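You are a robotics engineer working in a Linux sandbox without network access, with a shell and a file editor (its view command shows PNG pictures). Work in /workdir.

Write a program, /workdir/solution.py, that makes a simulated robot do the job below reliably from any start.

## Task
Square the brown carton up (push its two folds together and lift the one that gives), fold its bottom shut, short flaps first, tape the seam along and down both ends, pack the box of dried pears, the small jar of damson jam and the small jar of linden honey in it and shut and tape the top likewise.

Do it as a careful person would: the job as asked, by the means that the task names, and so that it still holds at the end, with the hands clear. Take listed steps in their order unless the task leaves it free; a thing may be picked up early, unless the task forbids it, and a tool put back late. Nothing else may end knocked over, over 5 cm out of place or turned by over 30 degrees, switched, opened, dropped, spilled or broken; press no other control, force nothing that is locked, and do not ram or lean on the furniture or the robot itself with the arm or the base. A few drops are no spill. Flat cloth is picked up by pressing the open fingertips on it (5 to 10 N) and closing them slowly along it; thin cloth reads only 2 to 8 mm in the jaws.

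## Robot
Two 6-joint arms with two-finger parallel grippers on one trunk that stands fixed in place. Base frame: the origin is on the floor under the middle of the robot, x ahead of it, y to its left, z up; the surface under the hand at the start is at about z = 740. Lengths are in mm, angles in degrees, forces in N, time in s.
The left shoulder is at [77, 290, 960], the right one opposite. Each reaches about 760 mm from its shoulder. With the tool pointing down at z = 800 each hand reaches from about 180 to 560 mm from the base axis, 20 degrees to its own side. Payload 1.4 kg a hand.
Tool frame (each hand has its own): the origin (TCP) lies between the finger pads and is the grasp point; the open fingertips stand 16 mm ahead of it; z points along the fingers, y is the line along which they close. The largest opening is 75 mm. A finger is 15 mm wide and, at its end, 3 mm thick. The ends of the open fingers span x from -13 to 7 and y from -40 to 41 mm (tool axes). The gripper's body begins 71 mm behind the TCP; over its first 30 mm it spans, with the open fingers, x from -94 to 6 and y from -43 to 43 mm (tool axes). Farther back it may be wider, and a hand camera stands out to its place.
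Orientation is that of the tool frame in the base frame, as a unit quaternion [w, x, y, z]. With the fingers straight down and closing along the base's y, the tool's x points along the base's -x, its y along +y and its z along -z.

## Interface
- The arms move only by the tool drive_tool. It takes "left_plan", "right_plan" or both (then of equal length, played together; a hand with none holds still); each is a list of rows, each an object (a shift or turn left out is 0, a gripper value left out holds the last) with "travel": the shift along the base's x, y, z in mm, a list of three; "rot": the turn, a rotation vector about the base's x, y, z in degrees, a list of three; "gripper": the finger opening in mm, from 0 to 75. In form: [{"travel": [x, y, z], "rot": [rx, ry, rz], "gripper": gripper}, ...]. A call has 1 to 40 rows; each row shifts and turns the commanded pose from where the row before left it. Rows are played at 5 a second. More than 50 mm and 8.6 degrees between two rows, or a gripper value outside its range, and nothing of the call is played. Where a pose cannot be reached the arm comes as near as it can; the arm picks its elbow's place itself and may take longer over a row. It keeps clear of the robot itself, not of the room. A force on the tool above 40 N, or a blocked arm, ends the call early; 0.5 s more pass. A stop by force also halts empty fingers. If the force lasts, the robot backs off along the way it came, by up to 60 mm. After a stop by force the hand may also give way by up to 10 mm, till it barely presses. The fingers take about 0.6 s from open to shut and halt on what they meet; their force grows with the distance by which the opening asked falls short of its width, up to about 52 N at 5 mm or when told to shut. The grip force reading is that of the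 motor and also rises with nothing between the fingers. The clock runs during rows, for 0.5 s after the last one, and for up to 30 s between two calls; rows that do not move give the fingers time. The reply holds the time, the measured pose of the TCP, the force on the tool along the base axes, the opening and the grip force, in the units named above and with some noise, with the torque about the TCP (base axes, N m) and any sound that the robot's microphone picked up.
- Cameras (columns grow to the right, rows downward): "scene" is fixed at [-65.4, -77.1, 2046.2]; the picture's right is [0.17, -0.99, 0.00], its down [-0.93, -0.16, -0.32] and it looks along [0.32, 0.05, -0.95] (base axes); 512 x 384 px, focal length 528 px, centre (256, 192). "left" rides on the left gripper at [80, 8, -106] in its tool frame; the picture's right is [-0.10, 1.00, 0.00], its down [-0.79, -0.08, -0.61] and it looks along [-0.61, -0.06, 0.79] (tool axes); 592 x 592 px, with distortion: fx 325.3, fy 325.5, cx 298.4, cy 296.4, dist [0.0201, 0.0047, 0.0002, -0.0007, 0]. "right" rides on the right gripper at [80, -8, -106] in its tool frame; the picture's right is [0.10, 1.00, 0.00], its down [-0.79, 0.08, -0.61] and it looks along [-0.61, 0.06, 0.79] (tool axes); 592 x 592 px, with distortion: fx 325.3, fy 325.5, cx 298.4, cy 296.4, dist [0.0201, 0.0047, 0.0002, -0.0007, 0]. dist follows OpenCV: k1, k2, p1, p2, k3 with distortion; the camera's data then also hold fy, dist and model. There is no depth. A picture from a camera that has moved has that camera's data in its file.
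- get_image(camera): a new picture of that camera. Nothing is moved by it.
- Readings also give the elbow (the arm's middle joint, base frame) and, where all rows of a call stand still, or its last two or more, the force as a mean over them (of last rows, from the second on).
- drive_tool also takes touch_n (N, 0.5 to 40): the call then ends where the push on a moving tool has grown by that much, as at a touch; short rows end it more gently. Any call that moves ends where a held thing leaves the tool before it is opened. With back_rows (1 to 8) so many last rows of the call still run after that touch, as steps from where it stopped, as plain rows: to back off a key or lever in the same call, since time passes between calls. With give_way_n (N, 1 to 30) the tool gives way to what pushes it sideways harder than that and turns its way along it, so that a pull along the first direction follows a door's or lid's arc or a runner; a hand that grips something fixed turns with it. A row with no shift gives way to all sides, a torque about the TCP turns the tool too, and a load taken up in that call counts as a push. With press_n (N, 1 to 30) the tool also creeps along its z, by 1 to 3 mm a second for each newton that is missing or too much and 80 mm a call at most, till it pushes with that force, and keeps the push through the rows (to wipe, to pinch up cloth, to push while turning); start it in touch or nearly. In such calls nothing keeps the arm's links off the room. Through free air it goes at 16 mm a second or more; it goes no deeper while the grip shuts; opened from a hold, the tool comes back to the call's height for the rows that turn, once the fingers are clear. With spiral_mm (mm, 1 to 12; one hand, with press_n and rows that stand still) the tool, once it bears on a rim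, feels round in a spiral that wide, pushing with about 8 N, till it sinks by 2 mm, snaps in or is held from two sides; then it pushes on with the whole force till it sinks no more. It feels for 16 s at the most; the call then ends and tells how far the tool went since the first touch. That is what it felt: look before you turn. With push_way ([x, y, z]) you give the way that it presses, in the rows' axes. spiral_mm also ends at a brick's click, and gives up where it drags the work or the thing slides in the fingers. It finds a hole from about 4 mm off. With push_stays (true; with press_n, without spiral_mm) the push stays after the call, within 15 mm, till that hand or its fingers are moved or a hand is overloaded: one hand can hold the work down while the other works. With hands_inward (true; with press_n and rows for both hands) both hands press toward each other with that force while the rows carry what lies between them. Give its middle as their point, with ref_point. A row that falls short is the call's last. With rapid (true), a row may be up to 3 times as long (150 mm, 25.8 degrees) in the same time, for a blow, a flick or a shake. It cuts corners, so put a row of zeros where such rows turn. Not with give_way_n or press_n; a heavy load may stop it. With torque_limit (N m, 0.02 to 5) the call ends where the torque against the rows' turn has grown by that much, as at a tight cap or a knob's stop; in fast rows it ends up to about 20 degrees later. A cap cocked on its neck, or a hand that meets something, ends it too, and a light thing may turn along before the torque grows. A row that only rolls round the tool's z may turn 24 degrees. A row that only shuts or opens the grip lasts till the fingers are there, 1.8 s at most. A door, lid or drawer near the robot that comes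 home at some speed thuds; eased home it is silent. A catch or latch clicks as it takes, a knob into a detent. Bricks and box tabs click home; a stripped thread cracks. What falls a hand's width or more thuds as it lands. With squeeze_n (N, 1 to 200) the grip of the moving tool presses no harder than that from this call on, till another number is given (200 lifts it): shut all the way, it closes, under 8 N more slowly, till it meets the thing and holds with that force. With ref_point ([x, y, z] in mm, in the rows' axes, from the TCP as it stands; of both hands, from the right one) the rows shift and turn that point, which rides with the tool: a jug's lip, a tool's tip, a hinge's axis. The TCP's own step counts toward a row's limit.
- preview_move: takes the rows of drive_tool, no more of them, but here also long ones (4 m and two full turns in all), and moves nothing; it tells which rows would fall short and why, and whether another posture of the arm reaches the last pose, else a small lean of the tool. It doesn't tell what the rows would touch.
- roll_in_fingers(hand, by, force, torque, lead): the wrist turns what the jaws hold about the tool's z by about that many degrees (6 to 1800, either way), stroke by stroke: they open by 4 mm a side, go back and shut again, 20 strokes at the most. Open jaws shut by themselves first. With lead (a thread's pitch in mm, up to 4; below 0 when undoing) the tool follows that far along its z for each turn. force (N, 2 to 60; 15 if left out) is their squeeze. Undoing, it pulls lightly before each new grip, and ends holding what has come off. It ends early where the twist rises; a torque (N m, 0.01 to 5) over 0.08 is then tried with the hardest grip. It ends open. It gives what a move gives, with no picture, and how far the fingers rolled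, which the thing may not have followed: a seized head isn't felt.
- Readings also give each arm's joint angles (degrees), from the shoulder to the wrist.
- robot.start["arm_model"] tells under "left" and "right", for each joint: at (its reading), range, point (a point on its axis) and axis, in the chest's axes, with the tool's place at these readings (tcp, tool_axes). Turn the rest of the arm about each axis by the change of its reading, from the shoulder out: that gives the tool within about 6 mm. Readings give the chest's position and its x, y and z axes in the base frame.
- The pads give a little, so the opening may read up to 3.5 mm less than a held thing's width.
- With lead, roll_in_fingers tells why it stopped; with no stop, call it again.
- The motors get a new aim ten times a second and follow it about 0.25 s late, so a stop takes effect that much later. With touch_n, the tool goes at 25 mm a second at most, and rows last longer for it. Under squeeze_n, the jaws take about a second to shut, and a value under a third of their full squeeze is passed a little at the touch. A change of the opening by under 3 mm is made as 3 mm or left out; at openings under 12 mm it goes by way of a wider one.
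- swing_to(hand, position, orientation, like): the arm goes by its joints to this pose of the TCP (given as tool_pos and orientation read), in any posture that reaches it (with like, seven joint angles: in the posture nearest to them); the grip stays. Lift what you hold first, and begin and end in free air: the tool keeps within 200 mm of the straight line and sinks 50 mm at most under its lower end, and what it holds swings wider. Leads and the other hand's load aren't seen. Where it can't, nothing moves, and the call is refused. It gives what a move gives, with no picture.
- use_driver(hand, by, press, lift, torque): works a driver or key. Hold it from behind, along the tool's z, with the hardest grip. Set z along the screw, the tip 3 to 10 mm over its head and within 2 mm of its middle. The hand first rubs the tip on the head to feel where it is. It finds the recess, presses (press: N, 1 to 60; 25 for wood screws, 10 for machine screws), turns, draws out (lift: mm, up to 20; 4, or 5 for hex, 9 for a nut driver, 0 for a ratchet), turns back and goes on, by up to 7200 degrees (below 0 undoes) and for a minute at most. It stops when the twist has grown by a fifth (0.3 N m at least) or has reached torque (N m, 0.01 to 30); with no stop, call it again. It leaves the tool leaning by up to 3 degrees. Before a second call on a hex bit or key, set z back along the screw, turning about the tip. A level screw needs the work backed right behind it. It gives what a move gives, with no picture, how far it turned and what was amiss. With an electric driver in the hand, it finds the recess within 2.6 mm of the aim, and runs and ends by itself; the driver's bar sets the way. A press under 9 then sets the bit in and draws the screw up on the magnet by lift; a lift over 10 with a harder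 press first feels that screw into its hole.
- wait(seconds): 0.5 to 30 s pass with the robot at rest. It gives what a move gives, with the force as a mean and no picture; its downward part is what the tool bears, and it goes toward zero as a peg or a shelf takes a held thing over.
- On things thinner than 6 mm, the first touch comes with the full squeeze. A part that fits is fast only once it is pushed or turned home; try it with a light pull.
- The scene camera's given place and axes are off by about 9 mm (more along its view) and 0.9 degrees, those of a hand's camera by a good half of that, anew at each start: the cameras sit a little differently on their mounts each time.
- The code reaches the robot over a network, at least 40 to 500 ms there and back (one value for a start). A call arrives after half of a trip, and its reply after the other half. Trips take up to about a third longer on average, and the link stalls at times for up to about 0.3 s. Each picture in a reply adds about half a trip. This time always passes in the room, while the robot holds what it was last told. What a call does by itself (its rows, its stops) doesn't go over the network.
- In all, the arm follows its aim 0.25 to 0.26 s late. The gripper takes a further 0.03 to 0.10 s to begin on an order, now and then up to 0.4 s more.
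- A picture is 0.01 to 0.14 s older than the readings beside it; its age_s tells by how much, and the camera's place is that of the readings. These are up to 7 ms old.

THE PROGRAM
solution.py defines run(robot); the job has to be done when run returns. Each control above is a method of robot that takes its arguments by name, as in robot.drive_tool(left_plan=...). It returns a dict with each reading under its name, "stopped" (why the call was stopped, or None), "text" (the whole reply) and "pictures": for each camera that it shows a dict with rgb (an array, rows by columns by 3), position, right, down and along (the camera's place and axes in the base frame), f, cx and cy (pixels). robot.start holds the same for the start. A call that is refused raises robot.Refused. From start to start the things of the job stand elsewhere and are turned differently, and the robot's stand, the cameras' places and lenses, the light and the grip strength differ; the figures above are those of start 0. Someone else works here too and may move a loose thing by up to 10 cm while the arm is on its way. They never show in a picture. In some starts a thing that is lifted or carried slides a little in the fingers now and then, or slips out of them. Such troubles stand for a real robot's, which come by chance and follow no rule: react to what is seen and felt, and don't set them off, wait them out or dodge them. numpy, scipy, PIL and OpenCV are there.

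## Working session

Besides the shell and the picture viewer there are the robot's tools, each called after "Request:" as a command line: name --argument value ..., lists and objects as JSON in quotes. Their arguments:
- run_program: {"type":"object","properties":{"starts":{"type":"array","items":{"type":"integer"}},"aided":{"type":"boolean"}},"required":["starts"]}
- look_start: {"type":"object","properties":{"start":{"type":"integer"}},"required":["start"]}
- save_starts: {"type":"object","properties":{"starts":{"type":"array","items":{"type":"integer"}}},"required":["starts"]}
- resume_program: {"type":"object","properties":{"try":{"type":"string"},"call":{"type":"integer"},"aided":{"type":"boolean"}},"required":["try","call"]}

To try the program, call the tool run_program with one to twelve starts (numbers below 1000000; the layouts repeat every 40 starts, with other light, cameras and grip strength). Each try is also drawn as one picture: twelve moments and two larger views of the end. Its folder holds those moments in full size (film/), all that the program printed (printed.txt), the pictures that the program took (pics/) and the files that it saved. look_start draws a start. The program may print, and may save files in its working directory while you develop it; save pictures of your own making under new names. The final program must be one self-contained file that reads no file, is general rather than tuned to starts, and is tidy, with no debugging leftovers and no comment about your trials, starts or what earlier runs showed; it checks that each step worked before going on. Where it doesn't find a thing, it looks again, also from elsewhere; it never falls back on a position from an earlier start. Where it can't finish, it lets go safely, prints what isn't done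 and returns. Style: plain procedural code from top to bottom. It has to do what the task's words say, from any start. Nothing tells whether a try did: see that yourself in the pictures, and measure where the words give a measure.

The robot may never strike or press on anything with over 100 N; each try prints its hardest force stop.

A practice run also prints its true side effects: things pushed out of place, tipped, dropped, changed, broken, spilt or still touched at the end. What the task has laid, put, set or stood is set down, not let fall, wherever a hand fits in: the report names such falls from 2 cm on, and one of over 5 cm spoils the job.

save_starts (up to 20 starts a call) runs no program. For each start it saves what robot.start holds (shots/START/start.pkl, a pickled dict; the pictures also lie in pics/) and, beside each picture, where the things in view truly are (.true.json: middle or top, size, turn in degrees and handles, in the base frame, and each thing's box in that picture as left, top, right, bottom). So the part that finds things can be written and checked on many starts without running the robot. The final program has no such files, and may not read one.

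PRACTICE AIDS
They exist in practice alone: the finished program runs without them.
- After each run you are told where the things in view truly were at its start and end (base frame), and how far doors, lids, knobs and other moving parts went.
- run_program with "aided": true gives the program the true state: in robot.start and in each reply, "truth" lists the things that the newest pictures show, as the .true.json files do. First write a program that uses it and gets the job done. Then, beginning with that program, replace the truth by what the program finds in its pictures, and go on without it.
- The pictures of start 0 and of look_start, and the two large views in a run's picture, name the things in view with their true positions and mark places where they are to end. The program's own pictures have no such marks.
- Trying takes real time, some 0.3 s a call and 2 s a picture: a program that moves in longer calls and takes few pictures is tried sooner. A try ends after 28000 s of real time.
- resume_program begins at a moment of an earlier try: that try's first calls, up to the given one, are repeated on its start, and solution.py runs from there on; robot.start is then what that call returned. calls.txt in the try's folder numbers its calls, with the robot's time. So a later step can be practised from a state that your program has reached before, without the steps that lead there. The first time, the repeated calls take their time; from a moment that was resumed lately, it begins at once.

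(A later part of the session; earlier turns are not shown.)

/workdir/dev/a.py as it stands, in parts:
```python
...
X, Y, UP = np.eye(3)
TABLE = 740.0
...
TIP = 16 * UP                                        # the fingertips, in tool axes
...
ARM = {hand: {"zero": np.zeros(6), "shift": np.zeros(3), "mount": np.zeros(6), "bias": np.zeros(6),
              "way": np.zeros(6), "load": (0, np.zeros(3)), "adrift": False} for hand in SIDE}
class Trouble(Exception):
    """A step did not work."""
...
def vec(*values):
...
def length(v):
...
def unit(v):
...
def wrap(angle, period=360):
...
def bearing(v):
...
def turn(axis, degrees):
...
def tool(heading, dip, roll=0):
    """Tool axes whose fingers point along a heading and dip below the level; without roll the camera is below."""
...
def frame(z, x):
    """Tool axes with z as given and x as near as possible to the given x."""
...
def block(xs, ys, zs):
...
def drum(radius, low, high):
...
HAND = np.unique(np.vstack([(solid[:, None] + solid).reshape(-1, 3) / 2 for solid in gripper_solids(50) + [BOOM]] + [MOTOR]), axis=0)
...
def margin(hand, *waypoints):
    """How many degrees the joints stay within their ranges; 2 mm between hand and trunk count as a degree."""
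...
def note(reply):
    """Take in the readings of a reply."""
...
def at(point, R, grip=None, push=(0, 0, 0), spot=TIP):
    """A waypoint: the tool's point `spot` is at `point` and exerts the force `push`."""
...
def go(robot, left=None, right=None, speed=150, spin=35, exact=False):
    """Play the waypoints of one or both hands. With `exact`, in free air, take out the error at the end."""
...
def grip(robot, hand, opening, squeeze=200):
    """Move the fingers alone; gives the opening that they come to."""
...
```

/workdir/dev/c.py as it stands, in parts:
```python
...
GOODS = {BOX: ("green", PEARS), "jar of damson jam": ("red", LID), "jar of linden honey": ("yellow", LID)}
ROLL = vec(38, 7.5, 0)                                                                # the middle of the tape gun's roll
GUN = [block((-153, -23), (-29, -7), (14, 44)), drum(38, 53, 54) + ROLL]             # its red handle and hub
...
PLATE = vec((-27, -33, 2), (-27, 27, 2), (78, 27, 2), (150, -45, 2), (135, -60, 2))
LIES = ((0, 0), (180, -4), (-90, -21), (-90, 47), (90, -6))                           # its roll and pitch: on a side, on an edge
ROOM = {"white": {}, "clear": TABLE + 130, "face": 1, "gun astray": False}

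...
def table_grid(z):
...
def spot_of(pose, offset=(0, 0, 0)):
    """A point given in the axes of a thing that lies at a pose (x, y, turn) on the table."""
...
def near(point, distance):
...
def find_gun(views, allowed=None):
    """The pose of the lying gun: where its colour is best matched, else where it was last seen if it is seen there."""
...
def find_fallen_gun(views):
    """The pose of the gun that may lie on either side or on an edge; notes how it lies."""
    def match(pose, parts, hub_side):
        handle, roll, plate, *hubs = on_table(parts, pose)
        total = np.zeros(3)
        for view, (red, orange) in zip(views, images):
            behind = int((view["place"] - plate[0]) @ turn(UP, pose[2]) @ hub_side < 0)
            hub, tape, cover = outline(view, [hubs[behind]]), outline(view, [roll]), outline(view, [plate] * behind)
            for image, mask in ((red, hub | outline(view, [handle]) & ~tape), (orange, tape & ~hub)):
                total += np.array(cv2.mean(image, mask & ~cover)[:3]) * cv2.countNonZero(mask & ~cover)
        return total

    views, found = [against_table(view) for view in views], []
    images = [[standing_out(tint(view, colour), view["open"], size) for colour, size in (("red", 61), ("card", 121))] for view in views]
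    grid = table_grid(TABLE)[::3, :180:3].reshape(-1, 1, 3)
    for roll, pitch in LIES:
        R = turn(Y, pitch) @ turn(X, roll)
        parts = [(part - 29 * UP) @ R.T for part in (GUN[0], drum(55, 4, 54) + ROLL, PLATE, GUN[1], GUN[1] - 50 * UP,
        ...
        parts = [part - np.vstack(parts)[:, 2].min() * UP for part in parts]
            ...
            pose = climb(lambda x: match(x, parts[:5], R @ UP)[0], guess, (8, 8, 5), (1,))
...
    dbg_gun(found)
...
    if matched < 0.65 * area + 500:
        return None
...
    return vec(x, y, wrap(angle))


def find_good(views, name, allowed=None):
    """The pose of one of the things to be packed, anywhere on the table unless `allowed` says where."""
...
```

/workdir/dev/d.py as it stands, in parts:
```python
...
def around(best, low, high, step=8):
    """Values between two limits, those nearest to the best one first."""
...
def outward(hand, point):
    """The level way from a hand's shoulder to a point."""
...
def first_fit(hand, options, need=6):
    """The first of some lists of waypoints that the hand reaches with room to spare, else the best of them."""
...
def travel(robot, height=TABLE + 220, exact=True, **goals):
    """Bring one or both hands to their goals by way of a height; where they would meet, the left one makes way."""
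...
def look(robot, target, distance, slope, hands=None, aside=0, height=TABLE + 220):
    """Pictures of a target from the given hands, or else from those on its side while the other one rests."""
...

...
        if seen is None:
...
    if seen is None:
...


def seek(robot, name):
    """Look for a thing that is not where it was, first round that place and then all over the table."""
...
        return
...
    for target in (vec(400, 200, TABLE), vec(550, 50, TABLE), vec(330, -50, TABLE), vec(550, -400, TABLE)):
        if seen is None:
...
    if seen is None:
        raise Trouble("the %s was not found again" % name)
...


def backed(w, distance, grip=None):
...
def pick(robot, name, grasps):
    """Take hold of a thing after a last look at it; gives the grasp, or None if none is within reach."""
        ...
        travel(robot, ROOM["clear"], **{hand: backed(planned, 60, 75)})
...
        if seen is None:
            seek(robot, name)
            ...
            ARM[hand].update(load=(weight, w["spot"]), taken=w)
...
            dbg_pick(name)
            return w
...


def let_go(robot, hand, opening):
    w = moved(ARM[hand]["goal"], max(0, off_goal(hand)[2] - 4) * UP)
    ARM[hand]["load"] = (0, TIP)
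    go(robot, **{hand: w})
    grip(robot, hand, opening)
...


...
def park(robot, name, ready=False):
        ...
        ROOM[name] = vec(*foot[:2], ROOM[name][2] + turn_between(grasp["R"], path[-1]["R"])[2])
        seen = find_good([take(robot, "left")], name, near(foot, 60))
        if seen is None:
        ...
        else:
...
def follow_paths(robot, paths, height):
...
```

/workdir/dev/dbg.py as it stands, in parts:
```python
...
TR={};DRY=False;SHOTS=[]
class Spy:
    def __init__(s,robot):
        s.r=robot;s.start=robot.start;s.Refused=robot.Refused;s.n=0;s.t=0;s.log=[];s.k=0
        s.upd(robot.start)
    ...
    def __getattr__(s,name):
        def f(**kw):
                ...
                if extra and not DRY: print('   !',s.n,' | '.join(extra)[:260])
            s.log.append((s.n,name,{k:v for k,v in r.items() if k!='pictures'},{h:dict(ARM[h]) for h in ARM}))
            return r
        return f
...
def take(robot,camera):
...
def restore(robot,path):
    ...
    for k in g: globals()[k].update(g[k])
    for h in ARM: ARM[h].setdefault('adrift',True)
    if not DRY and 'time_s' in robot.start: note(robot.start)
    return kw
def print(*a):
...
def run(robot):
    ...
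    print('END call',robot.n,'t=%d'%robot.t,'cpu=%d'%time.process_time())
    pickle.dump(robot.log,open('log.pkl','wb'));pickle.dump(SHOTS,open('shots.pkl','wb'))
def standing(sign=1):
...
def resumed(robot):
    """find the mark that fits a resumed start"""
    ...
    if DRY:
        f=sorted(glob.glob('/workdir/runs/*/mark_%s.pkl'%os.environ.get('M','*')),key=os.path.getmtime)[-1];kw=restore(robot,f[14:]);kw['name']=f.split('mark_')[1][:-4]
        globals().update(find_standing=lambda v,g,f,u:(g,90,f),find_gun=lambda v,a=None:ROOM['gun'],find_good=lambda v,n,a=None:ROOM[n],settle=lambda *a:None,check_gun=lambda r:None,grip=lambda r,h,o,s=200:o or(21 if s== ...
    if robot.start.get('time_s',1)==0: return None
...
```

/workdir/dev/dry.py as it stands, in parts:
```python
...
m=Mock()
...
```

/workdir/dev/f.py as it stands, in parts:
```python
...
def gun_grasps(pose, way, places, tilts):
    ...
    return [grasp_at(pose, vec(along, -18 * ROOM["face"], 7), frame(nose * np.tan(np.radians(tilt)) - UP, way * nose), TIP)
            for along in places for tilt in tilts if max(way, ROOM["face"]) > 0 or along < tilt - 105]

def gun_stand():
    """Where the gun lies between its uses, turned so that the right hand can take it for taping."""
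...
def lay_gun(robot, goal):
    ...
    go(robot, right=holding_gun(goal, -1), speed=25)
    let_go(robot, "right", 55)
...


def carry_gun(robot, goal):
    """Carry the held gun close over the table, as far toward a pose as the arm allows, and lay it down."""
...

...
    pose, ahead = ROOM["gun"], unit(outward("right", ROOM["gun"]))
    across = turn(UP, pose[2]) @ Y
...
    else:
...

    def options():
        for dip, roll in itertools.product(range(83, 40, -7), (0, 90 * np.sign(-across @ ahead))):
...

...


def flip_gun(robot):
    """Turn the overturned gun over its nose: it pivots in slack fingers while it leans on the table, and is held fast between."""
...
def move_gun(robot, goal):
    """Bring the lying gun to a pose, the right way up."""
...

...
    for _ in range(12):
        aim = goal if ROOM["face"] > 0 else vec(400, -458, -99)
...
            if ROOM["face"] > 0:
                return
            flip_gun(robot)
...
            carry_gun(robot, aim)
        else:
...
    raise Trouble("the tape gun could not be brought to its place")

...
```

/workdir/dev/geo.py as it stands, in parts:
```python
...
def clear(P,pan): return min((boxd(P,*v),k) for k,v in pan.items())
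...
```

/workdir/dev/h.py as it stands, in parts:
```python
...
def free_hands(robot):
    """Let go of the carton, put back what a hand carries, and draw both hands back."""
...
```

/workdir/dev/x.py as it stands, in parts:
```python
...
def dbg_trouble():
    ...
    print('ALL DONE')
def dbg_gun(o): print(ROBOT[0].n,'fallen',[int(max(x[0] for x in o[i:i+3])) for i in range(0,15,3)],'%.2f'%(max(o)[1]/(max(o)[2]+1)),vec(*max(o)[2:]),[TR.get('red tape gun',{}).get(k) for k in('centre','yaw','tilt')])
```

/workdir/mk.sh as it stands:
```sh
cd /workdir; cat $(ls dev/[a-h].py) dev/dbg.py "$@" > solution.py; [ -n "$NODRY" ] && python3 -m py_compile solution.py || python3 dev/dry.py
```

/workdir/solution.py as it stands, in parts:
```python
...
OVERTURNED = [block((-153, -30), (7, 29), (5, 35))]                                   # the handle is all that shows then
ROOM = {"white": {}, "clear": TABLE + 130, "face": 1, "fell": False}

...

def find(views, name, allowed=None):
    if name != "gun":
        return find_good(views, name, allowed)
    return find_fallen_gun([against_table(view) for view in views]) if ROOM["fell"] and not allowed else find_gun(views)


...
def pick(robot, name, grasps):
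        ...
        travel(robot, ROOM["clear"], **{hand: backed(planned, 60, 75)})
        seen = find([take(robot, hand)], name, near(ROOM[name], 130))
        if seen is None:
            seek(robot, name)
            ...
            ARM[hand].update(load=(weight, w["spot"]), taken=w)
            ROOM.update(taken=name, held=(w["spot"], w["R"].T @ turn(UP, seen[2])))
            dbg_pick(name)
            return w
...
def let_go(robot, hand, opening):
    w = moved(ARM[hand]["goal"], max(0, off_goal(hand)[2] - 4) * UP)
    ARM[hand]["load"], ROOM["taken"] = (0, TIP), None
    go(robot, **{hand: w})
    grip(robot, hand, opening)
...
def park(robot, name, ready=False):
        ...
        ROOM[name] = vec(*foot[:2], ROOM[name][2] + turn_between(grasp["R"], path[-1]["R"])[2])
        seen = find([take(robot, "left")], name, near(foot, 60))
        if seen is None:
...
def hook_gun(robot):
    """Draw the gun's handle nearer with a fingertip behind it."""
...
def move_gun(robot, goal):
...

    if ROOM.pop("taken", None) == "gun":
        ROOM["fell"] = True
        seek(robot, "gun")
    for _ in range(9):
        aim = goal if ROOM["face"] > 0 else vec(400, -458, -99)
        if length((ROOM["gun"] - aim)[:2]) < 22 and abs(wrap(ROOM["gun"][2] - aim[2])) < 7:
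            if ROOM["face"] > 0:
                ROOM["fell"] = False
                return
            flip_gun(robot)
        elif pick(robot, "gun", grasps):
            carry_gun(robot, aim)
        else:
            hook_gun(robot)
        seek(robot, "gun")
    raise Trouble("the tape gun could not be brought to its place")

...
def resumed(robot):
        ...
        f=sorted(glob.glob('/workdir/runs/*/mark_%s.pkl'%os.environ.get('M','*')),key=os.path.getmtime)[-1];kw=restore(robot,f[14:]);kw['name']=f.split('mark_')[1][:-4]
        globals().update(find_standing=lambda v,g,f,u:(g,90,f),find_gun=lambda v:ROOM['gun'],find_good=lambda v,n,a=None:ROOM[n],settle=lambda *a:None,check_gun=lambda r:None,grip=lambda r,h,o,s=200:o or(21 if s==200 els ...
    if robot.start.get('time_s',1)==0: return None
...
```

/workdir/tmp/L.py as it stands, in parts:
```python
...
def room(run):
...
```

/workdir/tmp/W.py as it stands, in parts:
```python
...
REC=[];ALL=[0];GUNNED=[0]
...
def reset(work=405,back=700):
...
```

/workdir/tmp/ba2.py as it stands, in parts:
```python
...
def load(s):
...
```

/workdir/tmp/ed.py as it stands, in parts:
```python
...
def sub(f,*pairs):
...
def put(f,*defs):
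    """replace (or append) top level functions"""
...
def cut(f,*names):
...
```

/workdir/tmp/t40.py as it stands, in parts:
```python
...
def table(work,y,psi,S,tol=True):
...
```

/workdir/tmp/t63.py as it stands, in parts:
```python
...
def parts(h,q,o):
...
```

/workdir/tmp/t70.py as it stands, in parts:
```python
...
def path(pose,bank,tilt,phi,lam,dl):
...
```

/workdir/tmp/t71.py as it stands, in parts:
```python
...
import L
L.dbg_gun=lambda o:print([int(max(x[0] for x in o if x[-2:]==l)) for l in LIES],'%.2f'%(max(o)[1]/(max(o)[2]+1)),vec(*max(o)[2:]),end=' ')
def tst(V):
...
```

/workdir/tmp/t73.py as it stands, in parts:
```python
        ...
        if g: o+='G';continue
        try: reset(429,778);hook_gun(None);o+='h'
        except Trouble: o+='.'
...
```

```bash
cd /workdir/tmp; cat > e1.py <<'E'
from ed import *
cut('f','hook_gun')
sub('f','def flip_gun(robot):','''def nudge_gun(robot):
    """With a fingertip, draw the lying gun's handle nearer, or push the gun that stands on an edge onto its side plate."""
    pose, ahead = ROOM["gun"], unit(outward("right", ROOM["gun"]))
    across = turn(UP, pose[2]) @ Y
    if ROOM["face"]:
        side = np.copysign(1, across @ ahead) * across
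        point, way = spot_of(pose, (-70, -18 * ROOM["face"], 15)), -unit(side + 0.7 * ahead)
    else:
        side = -np.sign(ROOM["roll"]) * across
        point, way = spot_of(pose, (35, 0, 85)) + 38 * side, -side

    def options():
        for dip, roll in itertools.product(range(83, 40, -7), (0, 90 * np.sign(-across @ ahead))):
            start, end = point + (32 + 30 * (side @ ahead) / np.tan(np.radians(dip))) * side, point + 85 * way
            yield [at(tip, tool(bearing(ahead), dip, roll), 0) for tip in (start + 50 * UP, start, end, end + 12 * side + 60 * UP)]

    ROOM["gun astray"] = True
    follow_paths(robot, {"right": first_fit("right", options(), 3)}, TABLE + 260)


def flip_gun(robot):''',
'''    let_go(robot, "right", 55)
    ROOM["gun"] = pose + 142 * UP
''','''    ROOM["gun astray"] = True
    let_go(robot, "right", 55)
''',
'''    if ROOM.pop("taken", None) == "gun":
        ROOM["fell"] = True
        seek(robot, "gun")
    for _ in range(9):
        aim = goal if ROOM["face"] > 0 else vec(400, -458, -99)
        if length((ROOM["gun"] - aim)[:2]) < 22 and abs(wrap(ROOM["gun"][2] - aim[2])) < 7:
            if ROOM["face"] > 0:
                ROOM["fell"] = False
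                return
            flip_gun(robot)
        elif pick(robot, "gun", grasps):
            carry_gun(robot, aim)
        else:
            hook_gun(robot)
        seek(robot, "gun")
''','''    if ROOM["gun astray"]:
        seek_gun(robot)
    for _ in range(12):
        aim = goal if ROOM["face"] > 0 else vec(400, -458, -99)
        if ROOM["face"] and length((ROOM["gun"] - aim)[:2]) < 22 and abs(wrap(ROOM["gun"][2] - aim[2])) < 7:
            if ROOM["face"] > 0:
                return
            flip_gun(robot)
        elif ROOM["face"] and pick(robot, "gun", grasps):
            carry_gun(robot, aim)
        else:
            nudge_gun(robot)
        seek_gun(robot)
''','''    let_go(robot, "right", 55)
    ROOM["gun"] = goal
''','''    let_go(robot, "right", 55)
    ROOM["gun"], ROOM["gun astray"] = goal, False
''','''    ROOM["gun astray"] = True
    let_go(robot, "right", 55)
''','''    let_go(robot, "right", 55)
''')
sub('d','''def seek(robot, name):
    """Look for a thing that is not where it was, first round that place and then all over the table."""
    seen = find(look(robot, spot_of(ROOM[name]), 380, 55, ("right" if name == "gun" else "left",)), name)
    for target in (vec(400, 200, TABLE), vec(550, 50, TABLE), vec(330, -50, TABLE), vec(550, -400, TABLE)):
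        if seen is None:
            seen = find(look(robot, target, 420, 43), name)
''','''def seek_gun(robot):
    """Look for the gun where it was laid; if it is not there, or was not laid down, see from several sides how it lies."""
    views, seen = [], None
    if not ROOM["gun astray"]:
        seen = find_gun(look(robot, spot_of(ROOM["gun"]), 380, 55, ("right",)))
    for x, y in ((560, -330), (600, -500), (480, -680), (720, -480), (650, -170), (380, -450)):
        if seen is None:
            ROOM["gun astray"] = True
            views += look(robot, vec(x, y, TABLE), 440, 52, ("right",), height=TABLE + 260)
            seen = find_fallen_gun(views) if len(views) > 2 else None
    if seen is None:
        raise Trouble("the tape gun was not found again")
    ROOM["gun"], ROOM["gun astray"] = seen, False


def seek(robot, name):
    """Look for a thing that is not where it was, first round that place and then all over the table."""
    if name == "gun":
        seek_gun(robot)
        return
    seen = find_good(look(robot, spot_of(ROOM[name]), 380, 55, ("left",)), name)
    for target in (vec(400, 200, TABLE), vec(550, 50, TABLE), vec(330, -50, TABLE), vec(550, -400, TABLE)):
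        if seen is None:
            seen = find_good(look(robot, target, 420, 43), name)
''','''def find(views, name, allowed=None):
    return find_gun(views, allowed) if name == "gun" else find_good(views, name, allowed)


''','',
'''        seen = find([take(robot, hand)], name, near(ROOM[name], 130))
''','''        views, close = [take(robot, hand)], near(ROOM[name], 130)
        seen = find_gun(views, close) if name == "gun" else find_good(views, name, close)
''','''            ROOM.update(taken=name, held=(w["spot"], w["R"].T @ turn(UP, seen[2])))
''','''            ROOM["held"], ROOM["gun astray"] = (w["spot"], w["R"].T @ turn(UP, seen[2])), name == "gun"
''','''    ARM[hand]["load"], ROOM["taken"] = (0, TIP), None
''','''    ARM[hand]["load"] = (0, TIP)
''','seen = find([take(robot, "left")], name','seen = find_good([take(robot, "left")], name')
sub('c','"face": 1, "fell": False}','"face": 1, "gun astray": False}',
'''            found.append((*match(pose, parts[:5], R @ UP), *pose, roll, pitch))''','''            found.append((*match(pose, parts[:5], R @ UP), *pose, roll))''',
'''    _, matched, area, x, y, angle, *lie = max(found)''','''    _, matched, area, x, y, angle, roll = max(found)''',
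'ROOM.update(lie=lie, face=round(np.cos(np.radians(lie[0]))))','ROOM.update(roll=roll, face=round(np.cos(np.radians(roll))))')
sub('x',"[int(max(x[0] for x in o if x[-2:]==l)) for l in LIES]","[int(max(x[0] for x in o[i:i+3])) for i in range(0,15,3)]")
sub('dbg',"    for h in ARM: ARM[h].setdefault('adrift',True)\n","    for h in ARM: ARM[h].setdefault('adrift',True)\n","find_gun=lambda v:","find_gun=lambda v,a=None:")
E
python3 e1.py; cd ..; grep -n '"fell"\|"taken"\|[^_]find(' dev/[a-h].py; cat dev/dry.py | head -40; grep -n "MARK" runs/089_start{6,45,16}/out.txt | cut -c1-70 | awk -F: '{a[$1]=$0} END{for(k in a) print a[k]}'; python3 lg.py 089_start6 378 392 r; python3 lg.py 089_start45 796 810 r;python3 lg.py 089_start16 305 317 r
```

```text
dev/h.py:16:                travel(robot, TABLE + (250 if hand == "left" else 150), False, **{hand: raised(hand, moved(arm["taken"], 110 * UP), 0)})
dev/h.py:17:                go(robot, **{hand: moved(arm["taken"])}, speed=28)
import sys,pickle,json,os,runpy,numpy as np
from scipy.spatial.transform import Rotation as Rot
os.makedirs('/workdir/tmp/dry',exist_ok=True);os.chdir('/workdir/tmp/dry')
S=int(os.environ.get('S',1))
G={'__name__':'sol'};exec(compile(open('/workdir/solution.py').read(),'solution.py','exec'),G)
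G['DRY']=True
class Mock:
    class Refused(Exception):pass
    def __init__(s):
        s.start=pickle.load(open(f'/workdir/shots/{S}/start.pkl','rb'))
        s.start['truth']=sum([json.load(open(f'/workdir/shots/{S}/pics/000_{c}.true.json'))['things'] for c in('scene','left','right')],[])
        s.r=dict(s.start,text='rip',stopped=None);s.lo={h:np.full(6,999.) for h in G['SIDE']};s.hi={h:np.full(6,-999.) for h in G['SIDE']};s.t=0
    def drive_tool(s,**kw):
        r=dict(s.r)
        for h in('left','right'):
            a=G['ARM'][h];p,R=a['aim'];rows=kw.get(h+'_plan',[])
            p2,R2=p,R
            for row in rows:
                if 'gripper' in row:r[h+'_opening']=max(3,row['gripper'])
            for row in rows[::-1]:
                q=G['joints_for'](h,p2,R2);s.lo[h]=np.minimum(s.lo[h],q);s.hi[h]=np.maximum(s.hi[h],q)
                p2=p2-row.get('travel',[0,0,0]);R2=Rot.from_rotvec(-np.radians(row.get('rot',[0,0,0]))).as_matrix()@R2
            x,y,z,w=Rot.from_matrix(R).as_quat();r[h+'_tool_pos']=list(p);r[h+'_orientation']=[w,x,y,z]
            r[h+'_joint angles']=list(np.insert(G['joints_for'](h,p,R),2,0))
        s.t+=0.7+0.2*len(kw.get('left_plan',kw.get('right_plan')))
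        r.pop('truth',None);s.r=r;return r
    def wait(s,**kw):return s.r
    swing_to=wait
    def get_image(s,**kw):return {'pictures':s.start['pictures']}
m=Mock()
G['print']=lambda *a,**k: (print(*a) if 'line ' in str(a) or 'rouble' in str(a) or 'DONE' in str(a) or os.environ.get('V') else None)
G['run'](m)
for h in m.lo:print('dry',h,m.lo[h].round(),m.hi[h].round(),'t=%d'%m.t)
runs/089_start45/out.txt:140:MARK m11 call 733 t=1735 C[364, -114, 792
runs/089_start6/out.txt:49:MARK m4 call 310 t=620 C[353, -115, 861] y-
runs/089_start16/out.txt:30:MARK m3 call 264 t=588 C[378, -121, 861] y
378 pic C[478, -35, 861] 126 t90
379 t790 R (434,-417,786) e(-6,3,-2) F(-2,2,-4) g21 C[478, -35, 861] 126 t90
380 t792 R (499,-473,887) e(74,-23,117) F(-2,1,0) g0 C[478, -6, 861] 125 t90
381 t793 R (507,-497,932) e(0,0,0) F(-1,0,1) g0 C[478, -6, 861] 125 t90
382 t794 R (507,-497,932) e(0,0,0) F(0,-1,0) g0 C[478, -6, 861] 125 t90
383 t795 R (507,-497,932) e(0,0,0) F(0,0,-1) g0 C[478, -6, 861] 125 t90
384 t797 R (507,-497,932) e(0,0,0) F(0,0,0) g0 C[478, -6, 861] 125 t90
385 t798 R (507,-497,932) e(0,0,0) F(0,0,0) g0 C[478, -6, 861] 125 t90
386 t801 R (507,-497,932) e(0,0,0) F(1,0,0) g0 C[478, -6, 861] 125 t90
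387 t803 R (507,-497,932) e(0,0,0) F(0,0,0) g0 C[478, -6, 861] 125 t90
388 t803 R (507,-497,932) e(0,0,0) F(1,-1,0) g0 C[478, -6, 861] 125 t90
389 t807 R (293,-339,980) e(-7,1,0) F(0,-1,1) g0 C[478, -6, 861] 125 t90
390 t809 R (426,-453,739) e(-4,0,-1) F(0,0,1) g74 C[478, -6, 861] 125 t90
391 t810 R (429,-454,739) e(-1,-2,-1) F(-1,0,2) g74 C[478, -6, 861] 125 t90
392 pic C[478, -6, 861] 125 t90
796 t1890 R (417,-256,921) e(5,-2,0) F(0,0,-7) g21 C[478, -27, 792] -56 t90
797 pic C[478, -27, 792] -56 t90
798 t1895 R (456,-412,825) e(16,8,37) F(0,0,-1) g0 C[478, -27, 792] -56 t90
799 t1896 R (486,-448,1011) e(-1,-1,0) F(-1,0,0) g0 C[478, -27, 792] -56 t90
800 t1898 R (486,-448,1011) e(-1,-1,0) F(-1,0,1) g0 C[478, -27, 792] -56 t90
801 t1899 R (486,-448,1011) e(-1,-1,0) F(0,1,1) g0 C[478, -27, 792] -56 t90
802 t1901 R (486,-448,1011) e(-1,-1,0) F(-1,0,0) g0 C[478, -27, 792] -56 t90
803 t1902 R (486,-448,1011) e(-1,-1,0) F(1,0,0) g0 C[478, -27, 792] -56 t90
804 t1906 R (486,-448,1011) e(-1,-1,0) F(-1,0,-1) g0 C[478, -27, 792] -56 t90
805 t1907 R (486,-448,1011) e(-1,-1,0) F(0,-1,-1) g0 C[478, -27, 792] -56 t90
806 t1908 R (486,-448,1011) e(0,0,0) F(0,0,0) g0 C[478, -27, 792] -56 t90
807 t1913 R (293,-339,980) e(-7,1,0) F(0,-1,0) g0 C[478, -27, 792] -56 t90
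808 t1915 R (423,-447,740) e(-4,1,0) F(0,0,0) g75 C[478, -27, 792] -56 t90
809 t1917 R (426,-448,739) e(-1,0,-1) F(1,0,2) g75 C[478, -27, 792] -56 t90
810 pic C[478, -27, 792] -56 t90
305 t670 R (448,-412,784) e(-6,8,-4) F(4,-3,-7) g21 C[378, -121, 861] -53 t90
306 pic C[378, -121, 861] -53 t90
307 t673 R (467,-319,902) e(20,-57,-19) F(-1,0,-1) g0 C[378, -121, 861] -53 t90
308 t674 R (503,-350,1090) e(0,1,-1) F(1,0,0) g0 C[378, -121, 861] -53 t90
309 t676 R (503,-350,1090) e(0,1,-1) F(1,0,0) g0 C[378, -121, 861] -53 t90
310 t677 R (503,-350,1090) e(0,1,-1) F(0,0,0) g0 C[378, -121, 861] -53 t90
311 t680 R (503,-350,1090) e(0,1,-1) F(0,0,0) g0 C[378, -121, 861] -53 t90
312 t681 R (503,-350,1090) e(0,1,-1) F(0,0,0) g0 C[378, -121, 861] -53 t90
313 t682 R (503,-350,1090) e(0,0,0) F(1,0,0) g0 C[378, -121, 861] -53 t90
314 t687 R (298,-342,984) e(-2,-2,4) F(0,-1,1) g0 C[378, -121, 861] -53 t90
315 t689 R (436,-448,738) e(-6,3,-2) F(0,0,1) g75 C[378, -121, 861] -53 t90
316 t691 R (441,-450,739) e(0,0,-1) F(1,0,1) g75 C[378, -121, 861] -53 t90
317 pic C[378, -121, 861] -53 t90
```

```bash
cd /workdir/tmp; cat > e1.py <<'E'
from ed import *
sub('f','if max(way, ROOM["face"]) > 0 or along < tilt - 105]','if ROOM["face"] and (max(way, ROOM["face"]) > 0 or along < tilt - 105)]',
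'elif ROOM["face"] and pick(robot, "gun", grasps):','elif pick(robot, "gun", grasps):')
sub('dbg',"{h:dict(ARM[h]) for h in ARM}))\n            return r","{h:dict(ARM[h]) for h in ARM}));s.rooms[s.n]={k:v for k,v in ROOM.items() if k!='views'}\n            return r",
"s.log=[];s.k=0","s.log=[];s.k=0;s.rooms={}","    pickle.dump(robot.log,open('log.pkl','wb'));","    pickle.dump(robot.rooms,open('rooms.pkl','wb'));pickle.dump(robot.log,open('log.pkl','wb'));")
E
python3 e1.py; cat > mkmark.py <<'E'
# mkmark.py RUN CALL NAME [python statements on ROOM]: make a mark from the log so that any call can be resumed (NAME mK = go on with step K+1)
from L import *
run,call,name=sys.argv[1],int(sys.argv[2]),sys.argv[3];d='/workdir/runs/'+run
lg={e[0]:e for e in pickle.load(open(d+'/log.pkl','rb'))};TR={}
ms=[pickle.load(open(f,'rb')) for f in glob.glob(d+'/mark_*')];ms=[m for m in ms if m[2]<call]
if ms: g=max(ms,key=lambda m:m[2])[0];ROOM.update(g['ROOM']);TR=g['TR']
if os.path.exists(d+'/rooms.pkl'): ROOM.update(pickle.load(open(d+'/rooms.pkl','rb'))[call])
ARM.update(lg[call][3]);note(lg[call][2])
for s in sys.argv[4:]: exec(s)
os.makedirs(d+'_%d'%call,exist_ok=True) if 0 else 0
pickle.dump((dict(ARM=ARM,ROOM=ROOM,TR=TR),{'t':lg[call][2]['time_s']},call),open(d+'/mark_%s.%d.pkl'%(name,call),'wb'))
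E
sed -i "s/kw\['name'\]=f.split('mark_')\[1\]\[:-4\]/kw['name']=f.split('mark_')[1].split('.')[0]/g" ../dev/dbg.py
python3 mkmark.py 089_start6 389 m4 'ROOM["gun astray"]=True;ROOM["carton"]=vec(420,-48,-55)'
python3 mkmark.py 089_start45 807 m11 'ROOM["gun astray"]=True;ROOM["carton"]=vec(420,-68,-55)'
python3 mkmark.py 089_start16 314 m3 'ROOM["gun astray"]=True'
cd ..; M=m1 ./mk.sh dev/x.py | grep -E "Trouble|DONE|dry|FAILED|line"
cat > dev/x1.py <<'E'
def main(robot):
    resumed(robot)
    try: move_gun(robot,gun_stand())
    except Trouble as e: print(e);dbg_trouble();free_hands(robot)
    print(TR['red tape gun'])
E
NODRY=1 ./mk.sh dev/x.py dev/x1.py
```

```text
ALL DONE
dry left [-12. -22.  39. -73.  18. -89.] [ 49.  60. 150.  82. 110. 105.] t=1069
dry right [ -59.  -23.   34.  -67.    8. -117.] [ 77.  76. 145.  82. 143.  96.] t=1069
```

Request:
resume_program --try "089_start6" --call 389 --aided true

```text
start 6: the program ran to its end; ended at 1194 s after 182 calls; force stops 0; side effects: none; picture: runs/090_start6/film.png
truly, at the start (base frame, mm): brown carton middle [547.0, -95.0, 742.0], turned -107.0 degrees; box of dried pears middle [335.0, -14.0, 770.0], turned -51.0 degrees; brown carton inside top [504.0, -82.0, 813.0], turned -107.0 degrees; small jar of damson jam middle [499.0, 252.0, 776.0], turned 87.0 degrees; small jar of linden honey middle [302.0, 138.0, 776.0], turned 73.0 degrees; brown carton back bottom flap middle [423.0, -204.0, 751.0], turned to 0.0 degrees (shut 90.0, open 0.0); brown carton right bottom flap middle [418.0, -234.0, 744.0], turned to -0.0 degrees (shut 90.0, open 0.0); brown carton front bottom flap middle [464.0, -70.0, 742.0], turned to 0.0 degrees (shut 90.0, open 0.0); brown carton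 left bottom flap middle [477.0, -42.0, 748.0], turned to 0.0 degrees (shut 90.0, open 0.0); brown carton back wall middle [506.0, -229.0, 751.0], turned to 178.0 degrees (shut 90.0, open 0.0); brown carton left wall middle [556.0, -66.0, 748.0], turned to 2.0 degrees (shut 90.0, open 0.0); brown carton back top flap middle [589.0, -254.0, 751.0], turned to 0.0 degrees (shut 90.0, open 0.0); brown carton front top flap middle [629.0, -120.0, 742.0], turned to 0.0 degrees (shut 90.0, open 0.0); brown carton left top flap middle [635.0, -90.0, 748.0], turned to 0.0 degrees (shut 90.0, open 0.0)
truly, at the end (base frame, mm): brown carton middle [478.0, -6.0, 861.0], turned 125.0 degrees; box of dried pears middle [296.0, 271.0, 770.0], turned -69.0 degrees; brown carton inside top [419.0, -47.0, 906.0], turned 125.0 degrees; small jar of damson jam middle [499.0, 252.0, 776.0], turned 87.0 degrees; small jar of linden honey middle [293.0, 400.0, 776.0], turned 131.0 degrees; red tape gun middle [429.0, -451.0, 769.0], turned 55.0 degrees; brown carton left wall middle [475.0, -128.0, 861.0], turned to 87.2 degrees (shut 90.0, open 0.0); brown carton right wall middle [359.0, 40.0, 861.0], turned to 87.2 degrees (shut 90.0, open 0.0); brown carton back wall middle [357.0, -82.0, 861.0], turned to 92.8 degrees (shut 90.0, open 0.0); brown carton left bottom flap middle [456.0, -97.0, 908.0], turned to 90.0 degrees (shut 90.0, open 0.0); brown carton back bottom flap middle [386.0, -62.0, 912.0], turned to 90.3 degrees (shut 90.0, open 0.0); brown carton right bottom flap middle [379.0, 10.0, 908.0], turned to 90.0 degrees (shut 90.0, open 0.0); brown carton left top flap middle [475.0, -127.0, 779.0], turned to 1.5 degrees (shut 90.0, open 0.0); brown carton back top flap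 middle [357.0, -82.0, 775.0], turned to -0.0 degrees (shut 90.0, open 0.0); brown carton front bottom flap middle [449.0, -26.0, 912.0], turned to 90.3 degrees (shut 90.0, open 0.0); folded green t-shirt middle [427.0, 690.0, 771.0], turned -89.0 degrees
truly, parts that move: brown carton back bottom flap turns from 90 (shut) to 0 (open) degrees: 0 at the start, -4.8 to 90.3 on the way, 90.3 at the end; brown carton right bottom flap turns from 90 (shut) to 0 (open) degrees: -0 at the start, -0 to 106.6 on the way, 90 at the end; brown carton front bottom flap turns from 90 (shut) to 0 (open) degrees: 0 at the start, -2.5 to 90.4 on the way, 90.3 at the end; brown carton left bottom flap turns from 90 (shut) to 0 (open) degrees: 0 at the start, -2 to 112.7 on the way, 90 at the end; brown carton back wall turns from 90 (shut) to 0 (open) degrees: 178 at the start, 45.7 to 178 on the way, 92.8 at the end; brown carton left wall turns from 90 (shut) to 0 (open) degrees: 2 at the start, 2 to 134.3 on the way, 87.2 at the end; brown carton back top flap turns from 90 (shut) to 0 (open) degrees: 0 at the start, -0.4 to 2.9 on the way, -0 at the end; brown carton front top flap turns from 90 (shut) to 0 (open) degrees: 0 at the start, -0.1 to 3.3 on the way, 0.6 at the end
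```

```bash
cd /workdir; cut -c1-200 runs/090_start6/out.txt
```

```text
resumed 089_start6/mark_m4.389.pkl
398 fallen [3503, 3151, 5885, 10593, 5841] 0.83 [40804.    417.2  -302.8    91.9   -90. ] [[420.0, -307.0, 827.0], 89.0, 90]
410 fallen [1526, 2353, 3175, 5691, 2040] 0.63 [29490.    451.7  -306.1    35.5   -90. ] [[451.0, -310.0, 827.0], 34.0, 90]
413 fallen [2133, 3717, 2427, 5691, 3115] 0.63 [29490.    451.7  -306.1    35.5   -90. ] [[451.0, -310.0, 827.0], 34.0, 90]
416 fallen [2522, 4220, 2921, 8763, 3353] 0.69 [39183.    452.5  -305.4    36.    -90. ] [[451.0, -310.0, 827.0], 34.0, 90]
429 fallen [1485, 2321, 984, 4952, 2839] 0.59 [25560.    467.2  -339.6     1.2   -90. ] [[468.0, -341.0, 827.0], 0.0, 90]
432 fallen [2113, 3738, 978, 4945, 2927] 0.59 [25472.    466.4  -339.5     1.1   -90. ] [[468.0, -341.0, 827.0], 0.0, 90]
435 fallen [2295, 4257, 1204, 8435, 792] 0.68 [35659.    465.8  -339.5     0.4   -90. ] [[468.0, -341.0, 827.0], 0.0, 90]
448 fallen [1532, 2393, 2587, 7501, 1251] 0.66 [31594.    472.5  -399.2   357.9   -90. ] [[471.0, -399.0, 827.0], -1.0, 90]
451 fallen [2123, 3789, 6067, 10091, 6596] 0.69 [44221.    472.5  -399.1   357.9   -90. ] [[471.0, -399.0, 827.0], -1.0, 90]
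464 fallen [1545, 2397, 6301, 9918, 5836] 0.66 [44567.    475.   -459.6   352.1   -90. ] [[471.0, -461.0, 827.0], -8.0, 90]
467 fallen [2217, 3856, 9653, 13539, 9659] 0.67 [60289.    476.7  -461.3    -8.8   -90. ] [[471.0, -461.0, 827.0], -8.0, 90]
480 fallen [1814, 2188, 4241, 11099, 3843] 0.69 [41092.    469.7  -478.2   288.3   -90. ] [[472.0, -480.0, 827.0], -69.0, 90]
493 fallen [1510, 4848, 2174, 1812, 1766] 0.80 [11116.    317.6  -555.6   423.6   180. ] [[311.0, -508.0, 769.0], -45.0, 0]
507 fallen [1491, 4563, 2263, 1841, 1961] 0.90 [9144.   315.3 -554.3   59.   180. ] [[311.0, -508.0, 769.0], -45.0, 0]
523 fallen [1501, 2281, 2208, 1875, 1895] 0.60 [7487.   775.3 -220.5  251.7  180. ] [[311.0, -508.0, 769.0], -45.0, 0]
526 fallen [2041, 3726, 2441, 2179, 3171] 0.69 [10834.    777.5  -228.8   240.6   180. ] [[311.0, -508.0, 769.0], -45.0, 0]
529 fallen [2349, 4223, 2807, 2853, 3328] 0.56 [16604.    772.2  -251.4   242.9   180. ] [[311.0, -508.0, 769.0], -45.0, 0]
532 fallen [12523, 2573, 4362, 2575, 3273] 0.91 [27756.    309.9  -505.7   315.5     0. ] [[311.0, -508.0, 769.0], -45.0, 0]
541 pick gun [ 311. -509.  -45.] err [-7.   4.9]
561 pick gun [ 402. -472.  -98.] err [-0.2 -1.9]
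{'name': 'red tape gun', 'centre': [429.0, -451.0, 769.0], 'size': [307.0, 125.0, 58.0], 'yaw': 55.0, 'tilt': 0, 'foot_top_z': [740.0, 798.0], 'handles': [[389.0, -537.0, 769.0]]}
END call 571 t=1194 cpu=87
```

```bash
cd /workdir/tmp; cat > e1.py <<'E'
from ed import *
put('f','''def nudge_gun(robot):
    """Draw the gun nearer with a fingertip behind its handle, or behind its roll if it stands on an edge."""
    pose, ahead = ROOM["gun"], unit(outward("right", ROOM["gun"]))
    across = turn(UP, pose[2]) @ Y
    behind = np.copysign(1, across @ ahead) * across
    point = spot_of(pose, (-70, -18 * ROOM["face"], 15)) if ROOM["face"] else spot_of(pose, (35, 0, 80)) + 25 * behind

    def options():
        for dip, roll in itertools.product(range(83, 40, -7), (0, 90 * np.sign(-across @ ahead))):
            start, end = point + (32 + 30 * (behind @ ahead) / np.tan(np.radians(dip))) * behind, point - 85 * unit(behind + 0.7 * ahead)
            yield [at(tip, tool(bearing(ahead), dip, roll), 0) for tip in (start + 50 * UP, start, end, end + 12 * behind + 60 * UP)]

    ROOM["gun astray"] = True
    follow_paths(robot, {"right": first_fit("right", options(), 3)}, TABLE + 260)
''')
sub('f','def flip_gun(robot):','''def tip_gun(robot):
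    """Take the gun that stands on an edge by its handle, swing it round as far as needed, and lean it over onto its side plate."""
    pose, (handle, hub) = ROOM["gun"], ROOM["lie"]
    pivot = 35 * X - 27 * hub
    for swerve, (way, tilt) in itertools.product(around(0, -120, 120, 30), ((1, 0), (-1, 20), (1, 15), (-1, 30), (-1, 40))):
        R = frame(X * np.tan(np.radians(tilt)) - UP, way * X)
        path = [at(spot_of(pose, pivot), turn(UP, pose[2] + share * swerve) @ turn(np.cross(hub, UP), lean) @ R, spot=8 * UP + R.T @ (pivot - handle))
                for share, lean in ((0, 0), (0.5, 0), (1, 0), (1, 25), (1, 50))]
        if margin("right", backed(path[0], 60), *path, backed(path[-1], 50)) > 3:
            ROOM["gun astray"] = True
            travel(robot, TABLE + 260, right=backed(path[0], 60, 75))
            go(robot, right=path[0], speed=28)
            grip(robot, "right", 0)
            go(robot, right=path, spin=20)
            let_go(robot, "right", 50)
            return
    nudge_gun(robot)


def flip_gun(robot):''',
'''        if ROOM["face"] and length((ROOM["gun"] - aim)[:2]) < 22''','''        if not ROOM["face"]:
            tip_gun(robot)
        elif length((ROOM["gun"] - aim)[:2]) < 22''')
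put('d','''def seek_gun(robot):
    """Look for the gun where it was laid; if it is not there, or was not laid down, see from several sides how it lies."""
    seen = None if ROOM["gun astray"] else find_gun(look(robot, spot_of(ROOM["gun"]), 380, 55, ("right",)))
    for targets in (((440, -230), (590, -330), (600, -520), (480, -680), (380, -470)),
                    ((350, -650), (620, -660), (700, -430), (600, -150), (400, -330))):
        if seen is None:
            ROOM["gun astray"] = True
            seen = find_fallen_gun([look(robot, vec(x, y, TABLE), 440, 52, ("right",), height=TABLE + 260)[0] for x, y in targets])
    if seen is None:
        raise Trouble("the tape gun was not found again")
    ROOM["gun"], ROOM["gun astray"] = seen, False
''')
sub('c','''    grid = table_grid(TABLE)[::3, :180:3].reshape(-1, 1, 3)
''','''    grid = table_grid(TABLE)[::3, :180:3]
    grid = grid[grid[..., 0] < min(ROOM["back"] + 70, 720)][:, None]
''','''*pose, roll))''','''pose, (parts[5][2], R @ UP)))''',
'''    _, matched, area, x, y, angle, roll = max(found)
    if matched < 0.65 * area + 500:
        return None
    ROOM.update(roll=roll, face=round(np.cos(np.radians(roll))))
    return vec(x, y, wrap(angle))''','''    _, matched, area, pose, lie = max(found, key=lambda option: option[0])
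    if matched < 0.55 * area + 2000:
        return None
    ROOM.update(lie=lie, face=round(lie[1][2]))
    return vec(*pose[:2], wrap(pose[2]))''',
'notes how it lies."""','notes where its handle is and where its hub faces."""')
sub('x',"'%.2f'%(max(o)[1]/(max(o)[2]+1)),vec(*max(o)[2:])","[('%.2f'%(b[1]/(b[2]+1)),int(b[2]),b[3],b[4][1]) for b in[max(o,key=lambda x:x[0])]][0]")
E
python3 e1.py; cat > t73.py <<'E'
from W import *
import L
room('089_start16');reset(429,778)
for n in GOODS: ROOM[n]=None
N=[0];_n=L.nudge_gun
def nn(r): N[0]=1;_n(r)
L.nudge_gun=nn
for roll,pitch in LIES[2:]:
  R = turn(Y, pitch) @ turn(X, roll)
  parts = [(part - 29 * UP) @ R.T for part in (GUN[0], drum(55, 4, 54) + ROLL, PLATE, block(range(-143, -30, 15), (-18,), (29,)))]
  parts = [part - np.vstack(parts)[:, 2].min() * UP for part in parts];ROOM.update(face=0,lie=(parts[3][2],R@UP));print(ROOM['lie'])
  for r in (280,340,400,460,540,600):
    o=''
    for rel in range(0,360,15):
        p=vec(*(vec(60,-300)+r*vec(np.cos(-0.3),np.sin(-0.3))),rel-17.2);ROOM['gun']=p;N[0]=0;REC.clear()
        try: reset(429,778);tip_gun(None);m=min(x[1][1] for x in REC);o+=('h' if N[0] else 'T') if m>-3 else '!'
        except Trouble: o+='.'
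    print(r,o)
E
python3 t73.py
```

```text
(array([-111.9,   -0. ,   24.6]), array([-0.,  1.,  0.]))
280 hhhhhhTTTTTTTTTTTTTTTThh
340 hhhhhhhhhhTTTTTTTTTTTThh
400 ThTTTTThhhhhhhhhTTTTTTTT
460 TTTTTTThhhhhhhhhhhTTTTTT
540 TTTTThhhhhhhhhhhhhhhTTTT
600 TTTThhhhhhhhhhhhhhhhTTTT
(array([-63.9,  -0. , 182.4]), array([0., 1., 0.]))
280 hhhhhhhTTTTTTTTTTTTTThhh
340 hhhhhhhhhhhhhhhhhTTTTThh
400 TTTTTThhhhhhhhhhhhhTThTT
460 TTTTThhhhhhhhhhhhhhhTTTT
540 TTTThhhhhhhhhhhhhhhhhTTT
600 TTTThhhhhhhhhhhhhhhhhTTT
(array([-110.5,   -0. ,   15.8]), array([-0., -1.,  0.]))
280 hhhhhhTTTTTTTTTTTTTThhhh
340 hhhTTTTTTTTTTTThhhhhThTh
400 ThTTTTTTThhhhhhhhhTTTTTT
460 TTTTTTThhhhhhhhhhhTTTTTT
540 TTTTThhhhhhhhhhhhhhhTTTT
600 TTTTThhhhhhhhhhhhhhhTTTT
```

```bash
cd /workdir/tmp; cat > e1.py <<'E'
from ed import *
put('f','''def tip_gun(robot):
    """Take the gun that stands on an edge by its roll, turn it as far as needed, and lean it over onto its side plate."""
    pose, (middle, hub, ends) = ROOM["gun"], ROOM["lie"]
    pivot = middle * X - 27 * hub
    for swerve, tilt, way in itertools.product(around(0, -180, 180, 30), around(0, -48, 48, 12), (1, -1)):
        R = frame(X * np.tan(np.radians(tilt)) - UP, way * X)
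        grasp = at(middle - 2 * hub, R, spot=TIP + 22 * UP)
        path = [at(spot_of(pose, pivot), turn(UP, pose[2] + share * swerve) @ turn(np.cross(hub, UP), lean) @ R, spot=(pivot - grasp["p"]) @ R)
                for share, lean in ((0, 0), (0.5, 0), (1, 0), (1, 25), (1, 50))]
        if cdist(HAND[HAND[:, 2] < -58], (ends - grasp["p"]) @ R).min() > 28 and margin("right", backed(path[0], 60), *path, backed(path[-1], 50)) > 3:
            ROOM["gun astray"] = True
            travel(robot, TABLE + 260, right=backed(path[0], 50, 75))
            go(robot, right=path[0], speed=28)
            grip(robot, "right", 0, 20)
            go(robot, right=path, spin=20)
            let_go(robot, "right", 75)
            return
    nudge_gun(robot)
''')
sub('c','(parts[5][2], R @ UP)','(parts[1].mean(0), R @ UP, np.vstack([parts[2], parts[5]]))',
'notes where its handle is and where its hub faces."""','''notes its roll's middle, its hub's side and its ends."""''')
E
python3 e1.py; sed -i 's/lie=(parts\[3\]\[2\],R@UP));print(ROOM\[.lie.\])/lie=(parts[1].mean(0),R@UP,np.vstack(parts[2:])));print()/' t73.py; python3 t73.py
```

```text
280 hThTTTTTTTTTTTTTTTTTThhh
340 TTTTTTTTTTTTTTTTTTTTThTT
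400 TTTTTTTTTTTTTTTTTTTTTTTT
460 TTTTTTTTTTTTTTTTTTTTTTTT
540 TTTTThhhhhhTTTThhhhhTTTT
600 TTTThhhhhhhhhhhhhhhhhTTT

280 hhhTTTTTTThhhhhhhhhhhhhh
340 hhTTTTTTTTTTTTTTTTTTThTh
400 hhhhhhTTTTTTTTTTTTTTThhh
460 hhhhhhTTTTTTTTTTTTThhhhh
540 hhhhhhhhTTTTTTTTThhhhhhh
600 hhhhhhhhhTTTTTTTThhhhhhh

280 TTTTTTTTTThhhhhhTTTTTTTT
340 TTTTTTTTTThhhhTTTTTTTTTT
400 TTTTTTTTTTTTTTTTTTTTTTTT
460 TTTTTTTTTTTTTTTTTTTTTTTT
540 TTTTThhhTTTTTTTTThhhTTTT
600 TTTTThhhTTTTTTTThhhhhTTT
```

```bash
cd /workdir/tmp; cat > e1.py <<'E'
from ed import *
put('f','''def tip_gun(robot):
    """Take the gun that stands on an edge by its roll or handle, turn it as far as needed, and lean it over onto its side plate."""
    pose, (hub, roll, handle, outline_points) = ROOM["gun"], ROOM["lie"]
    pivot, holds = roll * X - 27 * hub, ((roll - 2 * hub, 38), (handle, 6))
    for swerve, tilt, way, (point, depth) in itertools.product(around(0, -180, 180, 30), around(0, -48, 48, 12), (1, -1), holds):
        R = frame(X * np.tan(np.radians(tilt)) - UP, way * X)
        tcp = point - depth * R @ UP
        path = [at(spot_of(pose, pivot), turn(UP, pose[2] + share * swerve) @ turn(np.cross(hub, UP), lean) @ R, spot=(pivot - tcp) @ R)
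                for share, lean in ((0, 0), (0.5, 0), (1, 0), (1, 25), (1, 50))]
        if (cdist(HAND[HAND[:, 2] < -58], (outline_points - tcp) @ R).min() > 28
                and margin("right", backed(path[0], 50), *path, backed(path[-1], 50)) > 3):
            ROOM["gun astray"] = True
            travel(robot, TABLE + 260, right=backed(path[0], 50, 75))
            go(robot, right=path[0], speed=28)
            grip(robot, "right", 0, 30)
            go(robot, right=path, spin=20)
            let_go(robot, "right", ARM["right"]["gap"] / 2 + 37)
            return
    nudge_gun(robot)
''')
sub('c','(parts[1].mean(0), R @ UP, np.vstack([parts[2], parts[5]]))','(R @ UP, parts[1].mean(0), parts[5][2], np.vstack(parts))',
'''notes its roll's middle, its hub's side and its ends."""''','''notes where its hub faces and where its parts are."""''')
sub('x','b[4][1]','b[4][0]')
E
python3 e1.py; sed -i 's/lie=(parts\[1\].mean(0),R@UP,np.vstack(parts\[2:\]))/lie=(R@UP,parts[1].mean(0),parts[3][2],np.vstack(parts))/' t73.py; python3 t73.py; cd ..; NODRY=1 ./mk.sh dev/x.py dev/x1.py
```

```text
280 hThTTTTTTTTTTTTTTTTTTThh
340 TTTTTTTTTTTTTTTTTTTTTTTT
400 TTTTTTTTTTTTTTTTTTTTTTTT
460 TTTTTTTTTTTTTTTTTTTTTTTT
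540 TTTTThhhhhhTTTTThhhhTTTT
600 TTTTThhhhhhhhhhhhhhhTTTT

280 hhhTTTTTTTTTTTTTTTTTTThh
340 TTTTTTTTTTTTTTTTTTTTTTTT
400 TTTTTTTTTTTTTTTTTTTTTTTT
460 TTTTThTTTTTTTTTTTTThTTTT
540 TTTThhhhTTTTTTTTThhhTTTT
600 TTThhhhhhTTTTTTTThhhhhTT

280 TTTTTTTTTTTTTThTTTTTTTTT
340 TTTTTTTTTThhhhTTTTTTTTTT
400 TTTTTTTTTTTTTTTTTTTTTTTT
460 TTTTTTTTTTTTTTTTTTTTTTTT
540 TTTTThhhTTTTTTTTThhhTTTT
600 TTTTThhhTTTTTTTThhhhTTTT
```

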